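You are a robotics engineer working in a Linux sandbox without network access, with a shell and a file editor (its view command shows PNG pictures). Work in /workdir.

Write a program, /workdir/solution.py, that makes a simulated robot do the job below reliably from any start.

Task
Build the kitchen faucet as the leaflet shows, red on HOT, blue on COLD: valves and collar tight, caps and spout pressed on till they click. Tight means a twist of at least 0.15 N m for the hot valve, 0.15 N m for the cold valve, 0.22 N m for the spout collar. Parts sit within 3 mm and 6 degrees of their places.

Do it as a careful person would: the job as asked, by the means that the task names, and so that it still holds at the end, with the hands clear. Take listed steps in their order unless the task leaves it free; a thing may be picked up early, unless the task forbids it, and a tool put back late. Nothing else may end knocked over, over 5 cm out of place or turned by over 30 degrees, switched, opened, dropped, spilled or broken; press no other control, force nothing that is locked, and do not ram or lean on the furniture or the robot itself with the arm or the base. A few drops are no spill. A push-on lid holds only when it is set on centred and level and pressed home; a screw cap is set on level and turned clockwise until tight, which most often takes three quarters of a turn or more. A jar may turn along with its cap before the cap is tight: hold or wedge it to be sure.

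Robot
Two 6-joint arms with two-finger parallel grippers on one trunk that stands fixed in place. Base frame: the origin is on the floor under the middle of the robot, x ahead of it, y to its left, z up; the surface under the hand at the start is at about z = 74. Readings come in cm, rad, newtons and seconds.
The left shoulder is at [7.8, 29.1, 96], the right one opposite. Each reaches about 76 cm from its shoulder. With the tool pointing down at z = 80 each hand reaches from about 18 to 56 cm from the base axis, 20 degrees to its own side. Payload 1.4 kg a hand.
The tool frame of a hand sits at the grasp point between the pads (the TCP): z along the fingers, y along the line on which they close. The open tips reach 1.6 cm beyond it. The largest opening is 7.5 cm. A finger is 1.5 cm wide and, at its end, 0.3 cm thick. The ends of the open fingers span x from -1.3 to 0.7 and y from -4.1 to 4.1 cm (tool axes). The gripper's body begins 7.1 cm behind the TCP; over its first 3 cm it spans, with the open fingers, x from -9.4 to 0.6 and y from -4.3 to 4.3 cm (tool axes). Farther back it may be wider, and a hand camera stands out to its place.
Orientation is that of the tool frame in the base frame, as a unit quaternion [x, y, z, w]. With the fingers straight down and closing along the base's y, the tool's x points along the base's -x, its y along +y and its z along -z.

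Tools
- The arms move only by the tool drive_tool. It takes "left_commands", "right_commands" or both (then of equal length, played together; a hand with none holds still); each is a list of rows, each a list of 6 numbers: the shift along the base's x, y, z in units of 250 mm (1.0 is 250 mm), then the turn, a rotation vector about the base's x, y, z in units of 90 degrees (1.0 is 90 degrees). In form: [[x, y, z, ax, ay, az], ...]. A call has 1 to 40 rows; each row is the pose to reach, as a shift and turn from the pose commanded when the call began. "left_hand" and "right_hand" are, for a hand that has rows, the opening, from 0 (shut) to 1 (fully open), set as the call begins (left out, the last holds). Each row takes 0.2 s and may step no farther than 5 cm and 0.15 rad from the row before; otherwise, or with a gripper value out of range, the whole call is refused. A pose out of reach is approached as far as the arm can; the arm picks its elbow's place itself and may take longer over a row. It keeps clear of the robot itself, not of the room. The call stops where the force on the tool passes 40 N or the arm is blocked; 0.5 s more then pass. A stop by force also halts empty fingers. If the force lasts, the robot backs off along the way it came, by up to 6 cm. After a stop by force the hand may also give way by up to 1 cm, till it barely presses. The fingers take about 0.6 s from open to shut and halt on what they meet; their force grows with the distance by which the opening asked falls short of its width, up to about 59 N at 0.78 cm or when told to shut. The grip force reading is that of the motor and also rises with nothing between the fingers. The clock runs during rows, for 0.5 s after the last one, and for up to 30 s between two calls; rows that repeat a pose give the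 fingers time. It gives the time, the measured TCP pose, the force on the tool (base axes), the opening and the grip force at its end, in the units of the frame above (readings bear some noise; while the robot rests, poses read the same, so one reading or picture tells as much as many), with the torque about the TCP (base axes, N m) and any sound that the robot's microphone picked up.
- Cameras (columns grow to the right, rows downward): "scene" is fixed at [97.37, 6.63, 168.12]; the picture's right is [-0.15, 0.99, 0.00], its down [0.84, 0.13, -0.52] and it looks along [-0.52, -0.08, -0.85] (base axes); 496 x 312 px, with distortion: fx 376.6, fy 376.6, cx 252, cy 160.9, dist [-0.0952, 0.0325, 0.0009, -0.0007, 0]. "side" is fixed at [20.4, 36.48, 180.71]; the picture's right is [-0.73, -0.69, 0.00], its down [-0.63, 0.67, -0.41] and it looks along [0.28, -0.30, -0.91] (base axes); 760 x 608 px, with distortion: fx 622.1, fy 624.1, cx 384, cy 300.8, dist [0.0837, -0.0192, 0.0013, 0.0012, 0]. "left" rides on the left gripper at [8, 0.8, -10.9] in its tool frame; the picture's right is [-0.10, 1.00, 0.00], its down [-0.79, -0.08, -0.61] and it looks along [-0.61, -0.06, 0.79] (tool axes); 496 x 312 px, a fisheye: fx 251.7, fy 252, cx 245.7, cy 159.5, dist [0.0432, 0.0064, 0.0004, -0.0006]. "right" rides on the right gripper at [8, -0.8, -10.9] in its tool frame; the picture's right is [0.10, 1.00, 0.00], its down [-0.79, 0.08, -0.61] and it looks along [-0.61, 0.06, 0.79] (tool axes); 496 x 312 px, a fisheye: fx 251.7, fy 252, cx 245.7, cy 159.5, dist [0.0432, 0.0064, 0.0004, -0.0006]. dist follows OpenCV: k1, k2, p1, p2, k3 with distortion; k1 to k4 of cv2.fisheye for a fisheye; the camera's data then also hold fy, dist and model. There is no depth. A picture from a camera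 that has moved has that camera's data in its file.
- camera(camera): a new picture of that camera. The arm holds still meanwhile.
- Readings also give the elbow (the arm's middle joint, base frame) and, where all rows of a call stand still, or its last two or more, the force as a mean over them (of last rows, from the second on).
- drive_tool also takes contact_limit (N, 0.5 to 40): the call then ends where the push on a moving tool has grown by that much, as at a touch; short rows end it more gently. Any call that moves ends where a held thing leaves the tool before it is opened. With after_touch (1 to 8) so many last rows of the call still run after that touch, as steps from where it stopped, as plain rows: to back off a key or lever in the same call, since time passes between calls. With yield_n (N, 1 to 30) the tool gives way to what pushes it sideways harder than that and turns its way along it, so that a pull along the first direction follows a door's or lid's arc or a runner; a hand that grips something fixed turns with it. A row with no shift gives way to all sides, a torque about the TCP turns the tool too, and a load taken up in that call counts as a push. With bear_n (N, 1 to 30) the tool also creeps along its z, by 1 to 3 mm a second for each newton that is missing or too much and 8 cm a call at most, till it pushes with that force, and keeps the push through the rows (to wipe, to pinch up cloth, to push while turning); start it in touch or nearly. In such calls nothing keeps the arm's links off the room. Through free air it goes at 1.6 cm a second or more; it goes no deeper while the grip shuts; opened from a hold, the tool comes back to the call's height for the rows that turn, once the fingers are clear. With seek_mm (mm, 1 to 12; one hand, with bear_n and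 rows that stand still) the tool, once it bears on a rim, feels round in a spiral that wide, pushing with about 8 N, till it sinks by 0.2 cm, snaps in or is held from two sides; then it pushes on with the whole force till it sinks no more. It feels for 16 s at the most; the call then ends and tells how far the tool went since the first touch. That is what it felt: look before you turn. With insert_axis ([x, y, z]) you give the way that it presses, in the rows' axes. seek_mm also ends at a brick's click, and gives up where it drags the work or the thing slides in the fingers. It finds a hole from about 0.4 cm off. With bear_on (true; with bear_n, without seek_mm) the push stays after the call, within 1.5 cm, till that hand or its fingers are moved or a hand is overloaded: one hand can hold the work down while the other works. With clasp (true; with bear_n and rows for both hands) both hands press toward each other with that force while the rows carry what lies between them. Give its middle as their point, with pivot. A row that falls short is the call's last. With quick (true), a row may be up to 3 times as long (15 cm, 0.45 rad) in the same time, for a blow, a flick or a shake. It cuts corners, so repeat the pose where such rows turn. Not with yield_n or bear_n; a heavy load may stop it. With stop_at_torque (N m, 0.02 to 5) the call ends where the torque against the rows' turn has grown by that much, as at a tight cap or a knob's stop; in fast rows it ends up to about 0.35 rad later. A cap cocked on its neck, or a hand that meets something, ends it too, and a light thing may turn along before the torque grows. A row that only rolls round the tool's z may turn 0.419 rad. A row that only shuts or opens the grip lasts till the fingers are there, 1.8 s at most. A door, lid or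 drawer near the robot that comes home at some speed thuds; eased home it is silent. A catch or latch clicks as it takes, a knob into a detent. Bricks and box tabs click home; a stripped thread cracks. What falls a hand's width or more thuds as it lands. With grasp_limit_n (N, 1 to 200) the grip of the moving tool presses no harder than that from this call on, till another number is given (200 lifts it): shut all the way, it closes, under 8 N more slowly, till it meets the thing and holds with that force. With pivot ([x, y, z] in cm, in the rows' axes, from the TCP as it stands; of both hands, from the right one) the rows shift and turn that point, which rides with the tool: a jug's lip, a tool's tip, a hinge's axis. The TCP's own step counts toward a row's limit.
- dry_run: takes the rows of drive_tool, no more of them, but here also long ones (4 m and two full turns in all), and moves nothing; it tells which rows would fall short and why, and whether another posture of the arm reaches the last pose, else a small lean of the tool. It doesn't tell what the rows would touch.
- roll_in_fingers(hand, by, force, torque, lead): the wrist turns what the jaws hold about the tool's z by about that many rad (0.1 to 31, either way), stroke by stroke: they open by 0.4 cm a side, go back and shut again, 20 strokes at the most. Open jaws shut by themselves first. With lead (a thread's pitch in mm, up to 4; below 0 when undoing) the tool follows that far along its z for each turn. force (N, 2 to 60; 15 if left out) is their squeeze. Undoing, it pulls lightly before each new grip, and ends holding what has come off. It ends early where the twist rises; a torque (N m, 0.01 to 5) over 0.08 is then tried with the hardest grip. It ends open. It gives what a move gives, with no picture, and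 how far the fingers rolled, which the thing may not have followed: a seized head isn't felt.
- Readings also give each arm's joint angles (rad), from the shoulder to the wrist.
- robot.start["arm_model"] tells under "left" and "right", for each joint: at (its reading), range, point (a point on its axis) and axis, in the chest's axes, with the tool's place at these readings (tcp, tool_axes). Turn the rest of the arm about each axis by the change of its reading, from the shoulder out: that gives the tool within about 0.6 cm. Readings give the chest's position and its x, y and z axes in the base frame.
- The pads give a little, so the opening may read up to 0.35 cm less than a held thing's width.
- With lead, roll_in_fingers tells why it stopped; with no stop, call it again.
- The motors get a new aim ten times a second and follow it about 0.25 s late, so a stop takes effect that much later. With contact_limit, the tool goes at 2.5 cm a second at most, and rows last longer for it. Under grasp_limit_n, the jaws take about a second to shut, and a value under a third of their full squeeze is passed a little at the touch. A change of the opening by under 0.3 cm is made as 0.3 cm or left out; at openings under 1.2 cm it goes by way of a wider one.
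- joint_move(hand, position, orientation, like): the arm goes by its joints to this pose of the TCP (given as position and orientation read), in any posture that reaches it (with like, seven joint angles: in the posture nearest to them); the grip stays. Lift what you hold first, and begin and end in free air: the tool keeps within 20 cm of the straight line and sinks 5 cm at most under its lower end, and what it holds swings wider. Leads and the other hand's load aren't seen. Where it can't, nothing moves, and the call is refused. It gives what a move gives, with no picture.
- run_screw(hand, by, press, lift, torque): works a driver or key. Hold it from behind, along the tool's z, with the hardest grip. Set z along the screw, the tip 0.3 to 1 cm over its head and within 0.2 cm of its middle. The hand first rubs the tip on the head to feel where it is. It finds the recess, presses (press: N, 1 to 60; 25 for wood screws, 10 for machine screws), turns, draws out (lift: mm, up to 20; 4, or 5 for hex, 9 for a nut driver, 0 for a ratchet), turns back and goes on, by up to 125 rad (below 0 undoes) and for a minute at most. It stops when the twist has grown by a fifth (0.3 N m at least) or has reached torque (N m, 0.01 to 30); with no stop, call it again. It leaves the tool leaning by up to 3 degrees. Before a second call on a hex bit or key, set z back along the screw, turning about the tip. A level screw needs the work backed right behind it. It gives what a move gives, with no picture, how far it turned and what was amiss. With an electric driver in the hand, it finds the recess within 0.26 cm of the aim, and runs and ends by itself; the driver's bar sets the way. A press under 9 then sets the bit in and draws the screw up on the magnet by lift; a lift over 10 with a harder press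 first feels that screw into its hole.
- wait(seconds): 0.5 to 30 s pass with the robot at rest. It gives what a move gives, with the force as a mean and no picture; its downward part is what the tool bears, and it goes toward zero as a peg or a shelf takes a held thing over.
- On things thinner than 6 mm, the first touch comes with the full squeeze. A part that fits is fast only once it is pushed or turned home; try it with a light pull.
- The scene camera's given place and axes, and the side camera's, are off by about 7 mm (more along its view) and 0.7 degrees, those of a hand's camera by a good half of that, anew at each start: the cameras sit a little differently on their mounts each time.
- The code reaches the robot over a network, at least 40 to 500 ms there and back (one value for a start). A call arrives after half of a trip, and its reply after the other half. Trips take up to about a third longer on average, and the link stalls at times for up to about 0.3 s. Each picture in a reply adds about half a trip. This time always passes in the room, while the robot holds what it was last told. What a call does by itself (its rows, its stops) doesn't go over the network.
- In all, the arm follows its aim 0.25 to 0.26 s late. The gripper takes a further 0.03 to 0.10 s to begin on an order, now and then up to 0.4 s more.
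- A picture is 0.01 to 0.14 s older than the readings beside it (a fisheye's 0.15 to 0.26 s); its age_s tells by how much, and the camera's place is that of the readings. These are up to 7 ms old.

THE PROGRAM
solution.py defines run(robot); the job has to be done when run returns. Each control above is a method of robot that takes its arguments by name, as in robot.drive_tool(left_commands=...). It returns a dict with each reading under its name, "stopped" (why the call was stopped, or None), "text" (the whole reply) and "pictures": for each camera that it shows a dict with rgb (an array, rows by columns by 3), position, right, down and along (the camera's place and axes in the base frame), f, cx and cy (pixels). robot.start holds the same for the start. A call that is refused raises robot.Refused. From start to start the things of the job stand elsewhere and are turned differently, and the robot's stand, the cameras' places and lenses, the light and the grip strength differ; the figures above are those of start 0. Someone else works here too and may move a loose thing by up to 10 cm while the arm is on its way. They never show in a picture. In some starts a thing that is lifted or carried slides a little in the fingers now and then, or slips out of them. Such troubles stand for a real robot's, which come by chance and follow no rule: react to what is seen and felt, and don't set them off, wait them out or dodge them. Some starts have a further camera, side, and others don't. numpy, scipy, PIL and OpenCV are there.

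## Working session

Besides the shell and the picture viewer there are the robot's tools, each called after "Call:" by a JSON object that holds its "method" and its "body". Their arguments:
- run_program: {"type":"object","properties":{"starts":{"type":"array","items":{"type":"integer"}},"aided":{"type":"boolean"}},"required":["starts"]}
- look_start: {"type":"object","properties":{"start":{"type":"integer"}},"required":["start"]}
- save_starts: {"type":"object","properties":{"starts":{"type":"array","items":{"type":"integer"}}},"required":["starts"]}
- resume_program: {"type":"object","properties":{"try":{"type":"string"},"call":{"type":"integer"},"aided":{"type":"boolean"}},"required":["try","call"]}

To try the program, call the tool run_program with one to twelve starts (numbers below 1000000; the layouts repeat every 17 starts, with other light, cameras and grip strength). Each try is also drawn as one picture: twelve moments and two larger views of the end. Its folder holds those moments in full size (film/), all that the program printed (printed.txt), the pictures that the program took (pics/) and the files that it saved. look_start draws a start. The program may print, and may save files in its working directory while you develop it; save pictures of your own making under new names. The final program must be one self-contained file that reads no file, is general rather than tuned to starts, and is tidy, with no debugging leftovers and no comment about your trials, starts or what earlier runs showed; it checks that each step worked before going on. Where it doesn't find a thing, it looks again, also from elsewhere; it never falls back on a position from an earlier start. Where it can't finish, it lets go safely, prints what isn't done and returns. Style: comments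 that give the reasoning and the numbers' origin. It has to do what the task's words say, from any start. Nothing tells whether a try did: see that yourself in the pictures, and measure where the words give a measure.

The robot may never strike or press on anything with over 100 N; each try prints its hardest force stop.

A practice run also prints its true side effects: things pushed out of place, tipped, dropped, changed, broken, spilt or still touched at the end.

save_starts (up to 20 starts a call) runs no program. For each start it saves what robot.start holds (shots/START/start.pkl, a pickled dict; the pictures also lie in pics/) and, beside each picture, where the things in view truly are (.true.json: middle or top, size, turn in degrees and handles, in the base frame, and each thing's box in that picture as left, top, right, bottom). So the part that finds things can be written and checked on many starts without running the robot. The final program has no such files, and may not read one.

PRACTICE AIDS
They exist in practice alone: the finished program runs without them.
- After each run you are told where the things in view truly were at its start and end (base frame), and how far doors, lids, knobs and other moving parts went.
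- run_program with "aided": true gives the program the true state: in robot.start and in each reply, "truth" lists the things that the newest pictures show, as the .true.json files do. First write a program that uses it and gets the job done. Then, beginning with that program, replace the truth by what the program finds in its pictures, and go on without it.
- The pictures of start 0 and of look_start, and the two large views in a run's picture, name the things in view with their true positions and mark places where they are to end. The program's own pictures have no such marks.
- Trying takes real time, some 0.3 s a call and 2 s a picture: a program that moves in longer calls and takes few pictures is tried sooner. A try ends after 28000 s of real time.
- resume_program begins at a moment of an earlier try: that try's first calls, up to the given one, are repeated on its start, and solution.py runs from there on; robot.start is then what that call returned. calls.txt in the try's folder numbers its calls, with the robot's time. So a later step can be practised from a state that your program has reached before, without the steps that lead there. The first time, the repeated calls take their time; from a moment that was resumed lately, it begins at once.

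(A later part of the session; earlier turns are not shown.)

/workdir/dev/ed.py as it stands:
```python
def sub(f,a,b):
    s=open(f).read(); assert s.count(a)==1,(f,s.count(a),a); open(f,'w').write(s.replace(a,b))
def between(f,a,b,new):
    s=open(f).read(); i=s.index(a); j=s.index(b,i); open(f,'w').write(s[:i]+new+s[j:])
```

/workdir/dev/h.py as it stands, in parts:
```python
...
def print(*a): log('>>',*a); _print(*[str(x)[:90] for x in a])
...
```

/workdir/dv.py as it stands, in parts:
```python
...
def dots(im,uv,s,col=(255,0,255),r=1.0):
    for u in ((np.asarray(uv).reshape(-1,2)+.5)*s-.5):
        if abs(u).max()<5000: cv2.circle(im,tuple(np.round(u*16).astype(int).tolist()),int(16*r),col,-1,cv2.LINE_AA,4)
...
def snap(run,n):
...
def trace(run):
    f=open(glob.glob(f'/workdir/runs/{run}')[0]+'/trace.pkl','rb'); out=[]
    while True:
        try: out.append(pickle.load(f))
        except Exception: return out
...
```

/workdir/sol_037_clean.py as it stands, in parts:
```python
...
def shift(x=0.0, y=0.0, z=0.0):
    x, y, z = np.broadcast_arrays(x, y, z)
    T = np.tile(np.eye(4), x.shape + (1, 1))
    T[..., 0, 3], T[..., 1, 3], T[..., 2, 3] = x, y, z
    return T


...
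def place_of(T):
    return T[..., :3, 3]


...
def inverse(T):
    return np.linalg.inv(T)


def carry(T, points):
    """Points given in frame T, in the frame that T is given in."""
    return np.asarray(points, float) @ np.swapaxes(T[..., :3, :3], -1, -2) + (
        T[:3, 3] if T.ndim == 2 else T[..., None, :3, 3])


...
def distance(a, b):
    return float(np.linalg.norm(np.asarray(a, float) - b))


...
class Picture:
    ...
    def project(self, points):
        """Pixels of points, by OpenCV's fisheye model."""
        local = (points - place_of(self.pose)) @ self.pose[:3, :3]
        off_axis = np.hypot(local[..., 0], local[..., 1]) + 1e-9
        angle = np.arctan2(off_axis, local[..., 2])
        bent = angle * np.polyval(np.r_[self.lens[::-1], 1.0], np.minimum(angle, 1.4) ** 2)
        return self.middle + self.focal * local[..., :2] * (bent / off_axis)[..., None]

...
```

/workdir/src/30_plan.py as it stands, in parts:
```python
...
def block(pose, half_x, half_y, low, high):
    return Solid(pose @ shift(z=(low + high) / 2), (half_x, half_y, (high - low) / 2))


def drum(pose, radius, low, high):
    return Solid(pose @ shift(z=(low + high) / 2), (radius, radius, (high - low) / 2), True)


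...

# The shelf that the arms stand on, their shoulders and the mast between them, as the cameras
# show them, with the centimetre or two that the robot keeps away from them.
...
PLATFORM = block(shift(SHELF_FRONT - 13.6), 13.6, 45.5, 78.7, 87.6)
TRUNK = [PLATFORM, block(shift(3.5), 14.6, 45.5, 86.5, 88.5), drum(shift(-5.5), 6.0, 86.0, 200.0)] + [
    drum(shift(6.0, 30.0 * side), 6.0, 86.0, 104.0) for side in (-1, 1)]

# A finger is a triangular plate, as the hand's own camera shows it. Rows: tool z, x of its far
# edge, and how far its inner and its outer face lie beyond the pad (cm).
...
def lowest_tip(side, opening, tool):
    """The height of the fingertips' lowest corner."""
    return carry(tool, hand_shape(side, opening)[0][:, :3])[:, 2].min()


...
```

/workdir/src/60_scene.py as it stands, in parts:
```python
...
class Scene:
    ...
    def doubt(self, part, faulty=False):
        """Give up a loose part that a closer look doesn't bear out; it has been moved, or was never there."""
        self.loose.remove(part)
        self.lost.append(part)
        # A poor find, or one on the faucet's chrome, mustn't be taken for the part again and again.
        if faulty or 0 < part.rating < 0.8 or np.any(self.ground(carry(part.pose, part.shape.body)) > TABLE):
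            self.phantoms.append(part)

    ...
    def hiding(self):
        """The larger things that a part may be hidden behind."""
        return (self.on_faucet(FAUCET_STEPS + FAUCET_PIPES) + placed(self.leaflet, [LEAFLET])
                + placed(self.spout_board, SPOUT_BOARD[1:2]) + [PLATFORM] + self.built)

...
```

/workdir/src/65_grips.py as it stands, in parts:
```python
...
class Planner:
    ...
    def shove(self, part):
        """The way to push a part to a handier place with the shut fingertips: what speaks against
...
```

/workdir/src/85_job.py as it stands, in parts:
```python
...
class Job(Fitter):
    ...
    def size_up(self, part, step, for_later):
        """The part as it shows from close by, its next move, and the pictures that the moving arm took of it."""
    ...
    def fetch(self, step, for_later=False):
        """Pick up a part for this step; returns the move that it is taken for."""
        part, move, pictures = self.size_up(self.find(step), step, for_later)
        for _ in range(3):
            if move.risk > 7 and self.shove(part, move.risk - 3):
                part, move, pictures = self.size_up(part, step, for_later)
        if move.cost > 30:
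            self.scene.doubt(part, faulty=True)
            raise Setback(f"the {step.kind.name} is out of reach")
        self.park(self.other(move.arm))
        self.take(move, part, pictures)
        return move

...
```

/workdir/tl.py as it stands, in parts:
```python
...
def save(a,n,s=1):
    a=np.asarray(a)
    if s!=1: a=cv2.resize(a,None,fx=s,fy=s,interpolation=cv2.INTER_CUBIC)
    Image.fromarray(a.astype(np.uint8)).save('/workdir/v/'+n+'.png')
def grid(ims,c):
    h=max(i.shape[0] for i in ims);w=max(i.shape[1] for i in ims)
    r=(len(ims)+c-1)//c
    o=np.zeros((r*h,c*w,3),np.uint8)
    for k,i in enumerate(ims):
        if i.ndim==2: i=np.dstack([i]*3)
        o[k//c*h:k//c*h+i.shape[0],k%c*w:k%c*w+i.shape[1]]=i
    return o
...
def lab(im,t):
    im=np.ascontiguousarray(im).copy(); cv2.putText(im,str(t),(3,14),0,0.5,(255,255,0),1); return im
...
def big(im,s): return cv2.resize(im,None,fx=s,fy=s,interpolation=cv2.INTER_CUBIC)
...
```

```bash
cd /workdir && python3 - <<'E'
from dv import *
for run,a,b in (('038_start25',50,60),('038_start2',12,22),('038_start53',44,54)):
    print(run)
    for t in trace(run):
        if a<=t['n']<=b: print(t['n'],t['ctx'],t['ok'],place_of(t['true']),'aim-read',place_of(t['aim'])-place_of(t['read']),'f',t['f'],'w',t['w'],'tip',round(lowest_tip(1,t['w'],t['true']),2),t['k'].get('opening'))
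ims=[]
for n in (36,37,38,39,40,41):
    p=snap('038_start42',n); im=big(p.rgb,1)
    for x,c in ((17.1,(255,0,255)),(15.5,(0,255,0))):
        for z in (78.7,87.6): dots(im,p.project(np.array([(x,y,z) for y in np.arange(-45,45,1.)])),1,c,.7)
    dots(im,p.project(carry(p.G,np.array([(16.9,-23.5,74.8)]))),1,(255,255,0),2); ims.append(lab(im,f'{n} {p.tag}'))
save(grid(ims,3),'s')
E
```

```text
038_start25
52 approach True [ 17.83 -21.3   76.24] aim-read [-0.07  0.16 -0.08] f [-0.4, -0.7, 1.3] w 5.35 tip 74.67 None
53 approach True [ 17.71 -21.13  76.15] aim-read [ 0.02  0.08 -0.04] f [0.5, 0.5, 0.4] w 5.35 tip 74.58 None
54 take True [ 17.68 -21.16  75.97] aim-read [ 0.09  0.11 -0.06] f [-0.5, 0.4, 0.7] w 5.35 tip 74.4 None
55 take True [ 17.68 -21.17  75.93] aim-read [ 0.14  0.13 -0.22] f [2.9, -1.0, 5.6] w 5.36 tip 74.37 None
56 take True [ 17.59 -21.24  75.92] aim-read [ 0.29  0.22 -0.41] f [4.4, 0.7, 10.2] w 5.35 tip 74.35 None
57 take True [ 17.47 -21.28  75.97] aim-read [ 0.12  0.04 -0.05] f [0.2, -0.7, 0.1] w 5.35 tip 74.4 None
58 take False [ 17.51 -21.21  76.14] aim-read [ 0.07 -0.04 -0.22] f [0.3, 0.5, 2.4] w 1.46 tip 74.58 0.0
59 take True [ 20.64 -21.21  77.85] aim-read [-0.12  0.    0.29] f [-0.3, 0.5, -0.2] w 1.45 tip 76.29 None
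60 set_down True [ 37.9  -37.55  85.15] aim-read [ 0.02  0.06 -0.07] f [1.3, 0.3, 0.6] w 1.45 tip 83.5 None
038_start2
12 approach True [ 49.24 -22.51  76.37] aim-read [ 0.13  0.21 -0.18] f [-0.6, -0.9, -0.1] w 5.39 tip 74.75 None
13 approach True [ 49.36 -22.27  76.15] aim-read [ 0.09  0.11 -0.07] f [-2.5, 1.2, 1.0] w 5.39 tip 74.53 None
14 take True [ 49.39 -22.34  76.1 ] aim-read [ 0.07  0.17 -0.22] f [-0.9, -0.3, -0.3] w 5.39 tip 74.48 None
15 take True [ 49.4  -22.3   75.85] aim-read [ 0.04  0.16 -0.17] f [1.2, -1.5, 2.0] w 5.39 tip 74.24 None
16 take True [ 49.4  -22.28  75.82] aim-read [ 0.03  0.15 -0.34] f [3.0, -2.1, 5.7] w 5.39 tip 74.21 None
17 take True [ 49.41 -22.27  75.81] aim-read [-0.    0.14 -0.53] f [1.5, -3.5, 6.7] w 5.39 tip 74.2 None
18 take True [ 49.38 -22.3   75.93] aim-read [ 0.04  0.03 -0.12] f [0.9, -0.6, 1.0] w 5.39 tip 74.32 None
19 take True [ 49.4  -22.21  76.24] aim-read [ 0.02 -0.06 -0.43] f [0.8, -2.0, 5.7] w 0.0 tip 74.63 0.0
20 take True [ 49.41 -22.24  76.31] aim-read [-0.    0.03 -0.07] f [1.0, -0.7, 1.0] w 0.0 tip 74.7 None
21 take True [ 49.42 -22.23  76.33] aim-read [-0.01  0.02 -0.09] f [-0.4, -0.1, 0.0] w 5.39 tip 74.71 5.4
22 take True [ 49.81 -23.56  80.56] aim-read [ 0.   -0.18  0.05] f [0.1, 0.7, -0.3] w 5.39 tip 78.95 None
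038_start53
45 approach True [ 17.46 -23.33  76.47] aim-read [-0.07  0.09 -0.26] f [0.3, -1.2, 0.4] w 5.36 tip 74.85 None
46 approach True [ 17.44 -23.28  76.19] aim-read [-0.09  0.09 -0.13] f [-0.3, -0.5, 0.7] w 5.36 tip 74.56 None
47 take True [ 17.32 -23.27  76.02] aim-read [ 0.01  0.11 -0.17] f [0.2, 0.8, 3.6] w 5.35 tip 74.4 None
48 take True [ 17.39 -23.42  75.95] aim-read [-0.01  0.27 -0.3 ] f [0.8, 1.2, 10.6] w 5.35 tip 74.3 None
49 take True [ 17.21 -23.47  75.98] aim-read [ 0.17  0.42 -0.55] f [2.0, 0.4, 20.1] w 5.36 tip 74.3 None
50 take True [ 17.39 -23.48  76.01] aim-read [-0.17  0.01 -0.02] f [0.0, 0.9, 7.0] w 5.36 tip 74.31 None
51 take False [ 16.72 -23.57  76.48] aim-read [ 0.49  0.09 -0.52] f [-0.3, 0.4, 1.0] w 0.0 tip 74.87 0.0
52 take True [ 16.72 -23.57  76.48] aim-read [ 0.01  0.   -0.  ] f [0.6, 0.1, -0.3] w 0.0 tip 74.87 None
53 take True [ 16.62 -23.51  76.5 ] aim-read [ 0.11 -0.06 -0.02] f [0.9, -0.7, -0.1] w 5.38 tip 74.79 5.4
54 take False [ 17.45 -23.39  77.94] aim-read [ 0.9  -0.1   2.76] f [0.1, 0.7, -0.3] w 5.38 tip 76.24 None
```

View /workdir/v/s.png

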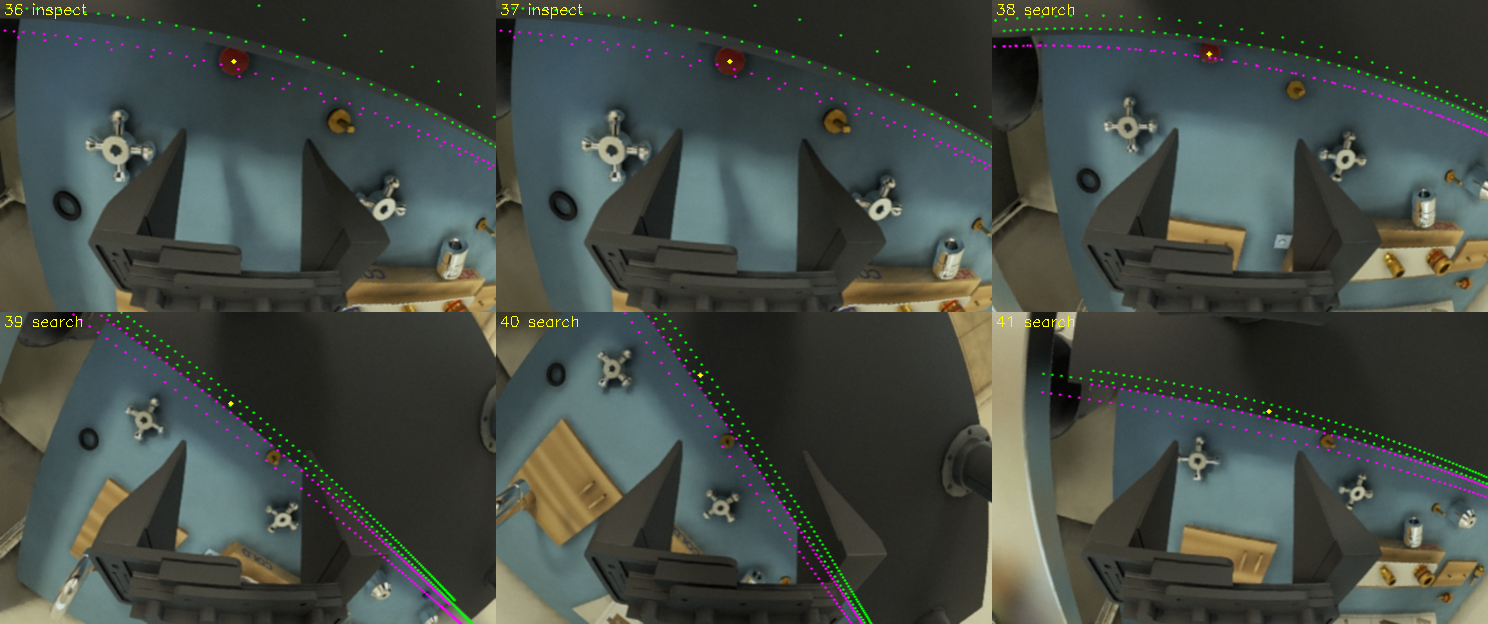

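```bash
cd /workdir && python3 - <<'E'
exec(open('dev/ed.py').read())
f='src/30_plan.py'
between(f,'''# The shelf that the arms stand on''','''    drum(shift(6.0, 30.0''','''# The shelf that the arms stand on, as the cameras show it. The robot keeps a centimetre or two
# away from that, from the shoulders and from the mast between them.
SHELF, SHELF_FRONT = block(shift(3.5), 12.4, 44.5, 79.5, 86.5), 17.1
TRUNK = [block(shift(SHELF_FRONT - 13.6), 13.6, 45.5, 78.7, 87.6), block(shift(3.5), 14.6, 45.5, 86.5, 88.5),
         drum(shift(-5.5), 6.0, 86.0, 200.0)] + [drum(shift(6.0, 30.0 * side), 6.0, 86.0, 104.0) for side in (-1, 1)]
''')
sub(f,'''for side in (-1, 1)]
    drum(shift(6.0, 30.0 * side), 6.0, 86.0, 104.0) for side in (-1, 1)]
''','''for side in (-1, 1)]
''')
sub('src/60_scene.py','[PLATFORM]','[SHELF]')
sub('src/85_job.py','''            if move.risk > 7 and self.shove(part, move.risk - 3):
                part, move, pictures = self.size_up(part, step, for_later)
''','''            if move.risk < 7 or not self.shove(part, move.risk - 3):
                break
            part, move, pictures = self.size_up(part, step, for_later)
''')
sub('src/60_scene.py','''        """Give up a loose part that a closer look doesn't bear out; it has been moved, or was never there."""''',
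'''        """Give up a loose part that a closer look doesn't bear out, or whose place is faulty; it has been moved, or was never there."""''')
E
sed -n 40,50p src/30_plan.py; python3 - <<'E'
from dv import *
ims=[]
for n in (36,38,39,40,41,43):
    p=snap('038_start42',n); im=big(p.rgb,1)
    for z,c in ((79.5,(255,0,255)),(86.5,(0,255,0))): dots(im,p.project(np.array([(15.9,y,z) for y in np.arange(-45,45,1.)])),1,c,.7)
    ims.append(lab(im,f'{n} {p.tag}'))
pt=np.array([61.7,6.7,75.0]); c=0
for n in range(160,282):
    p=snap('036_start99',n); q=carry(p.G,pt); uv=p.project(q)
    if 20<uv[0]<476 and 20<uv[1]<200 and distance(place_of(p.pose),q)<32 and c<12:
        im=big(p.rgb,1); dots(im,p.project(carry(p.S.leaflet,np.array([(0,y,74) for y in np.arange(-21,21.1,1.)]))),1,(255,0,255),.7); cv2.circle(im,tuple(uv.astype(int).tolist()),18,(0,255,0),1); ims.append(lab(im,f'{n} {p.tag}')); c+=1; last=p
print(carry(inverse(last.S.leaflet),carry(last.G,pt)))
save(grid(ims[:12],3),'s')
E
```

```text
# The shelf that the arms stand on, as the cameras show it. The robot keeps a centimetre or two
# away from that, from the shoulders and from the mast between them.
SHELF, SHELF_FRONT = block(shift(3.5), 12.4, 44.5, 79.5, 86.5), 17.1
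TRUNK = [block(shift(SHELF_FRONT - 13.6), 13.6, 45.5, 78.7, 87.6), block(shift(3.5), 14.6, 45.5, 86.5, 88.5),
         drum(shift(-5.5), 6.0, 86.0, 200.0)] + [drum(shift(6.0, 30.0 * side), 6.0, 86.0, 104.0) for side in (-1, 1)]

# A finger is a triangular plate, as the hand's own camera shows it. Rows: tool z, x of its far
# edge, and how far its inner and its outer face lie beyond the pad (cm).
FINGER = np.array([[1.57, -0.41, 0.0, 0.27], [0.6, -1.26, 0.0, 0.45], [-0.45, -2.23, 0.04, 0.65],
[-0.15 -5.83 75.  ]
```

View /workdir/v/s.png

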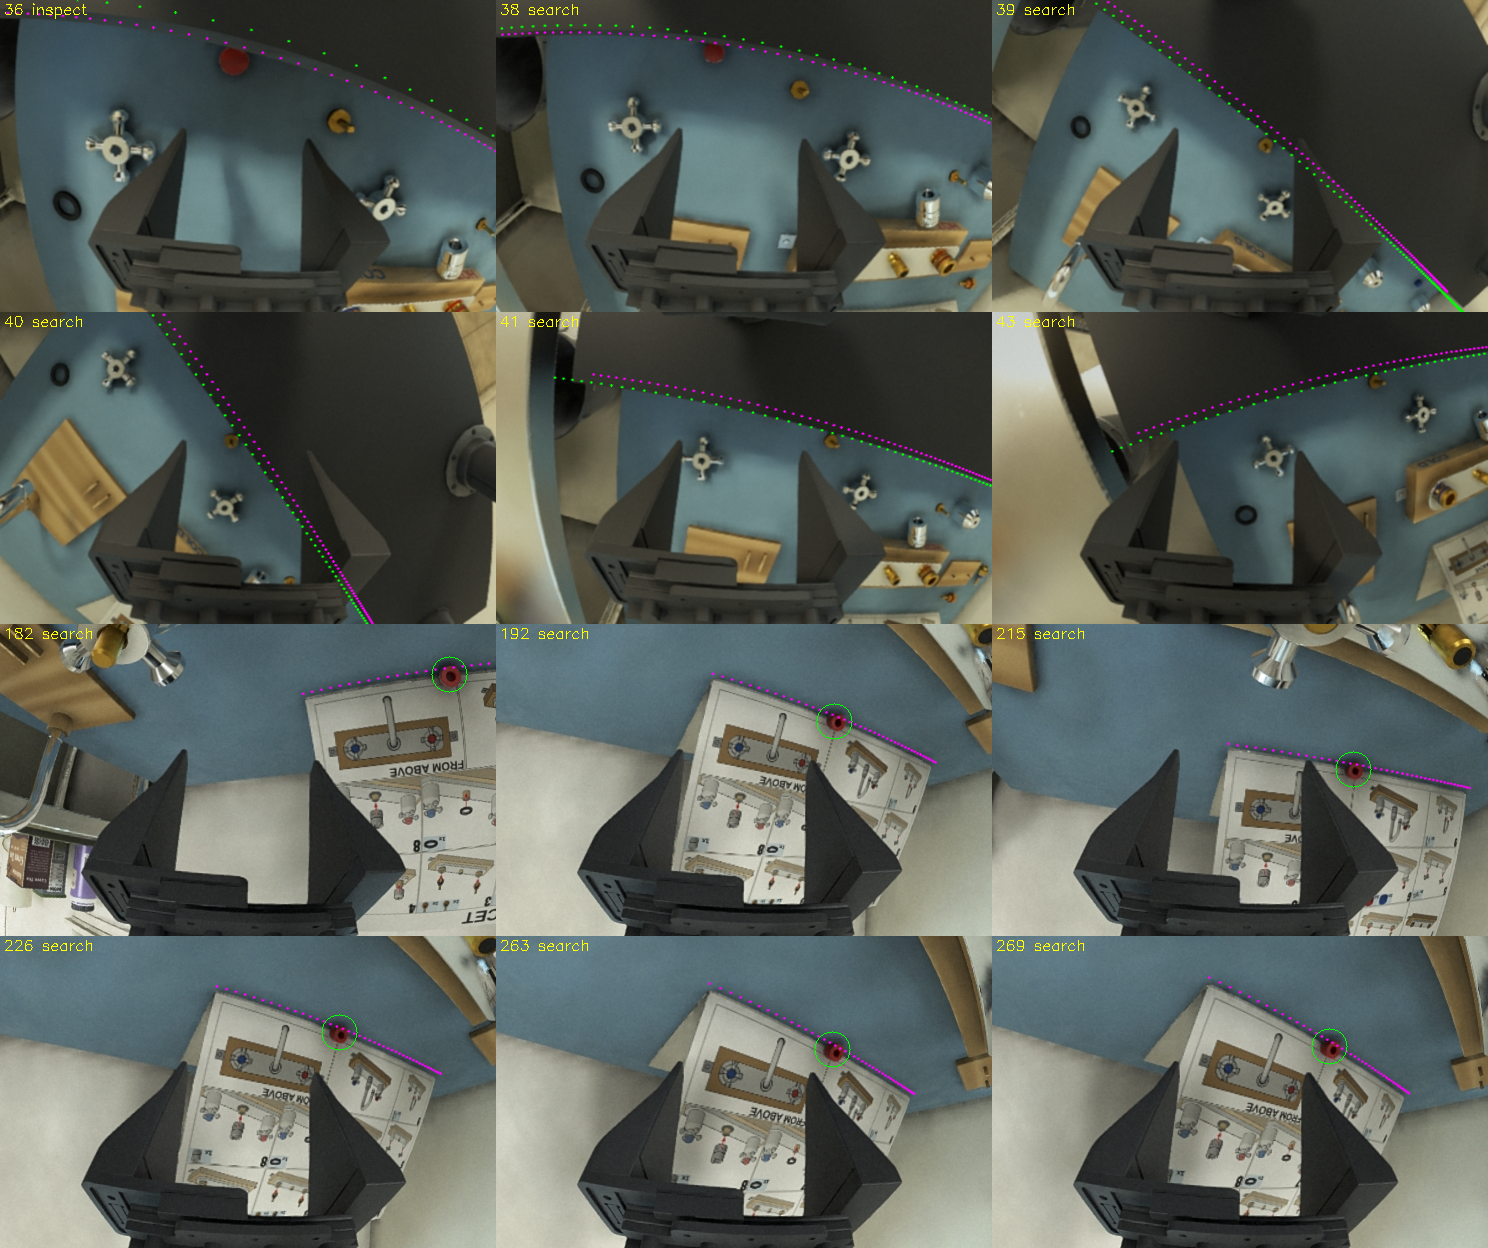

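```bash
cd /workdir && ls && wc -l src/*.py && ls runs | tail -20
```

```text
__pycache__
dev
dv.py
lg
mk.sh
pics
runs
shots
sol_037_clean.py
solution.py
src
src_old10
src_old11
src_old12
src_old13
src_old4
src_old5
src_old6
src_old7
src_old8
src_old9
start0
tl.py
v
   170 src/10_geo.py
   167 src/20_arm.py
   185 src/30_plan.py
   103 src/40_see.py
   385 src/45_fit.py
    83 src/50_faucet.py
   112 src/55_parts.py
   294 src/60_scene.py
   274 src/65_grips.py
   246 src/70_crew.py
   164 src/75_hands.py
   327 src/80_fit_in.py
   201 src/85_job.py
  2711 total
037_start113
037_start114
037_start115
037_start116
037_start117
037_start118
037_start119
037_start120
037_start121
037_start122
038_start2
038_start25
038_start36
038_start42
038_start53
038_start59
038_start70
038_start76
038_start8
038_start87
```

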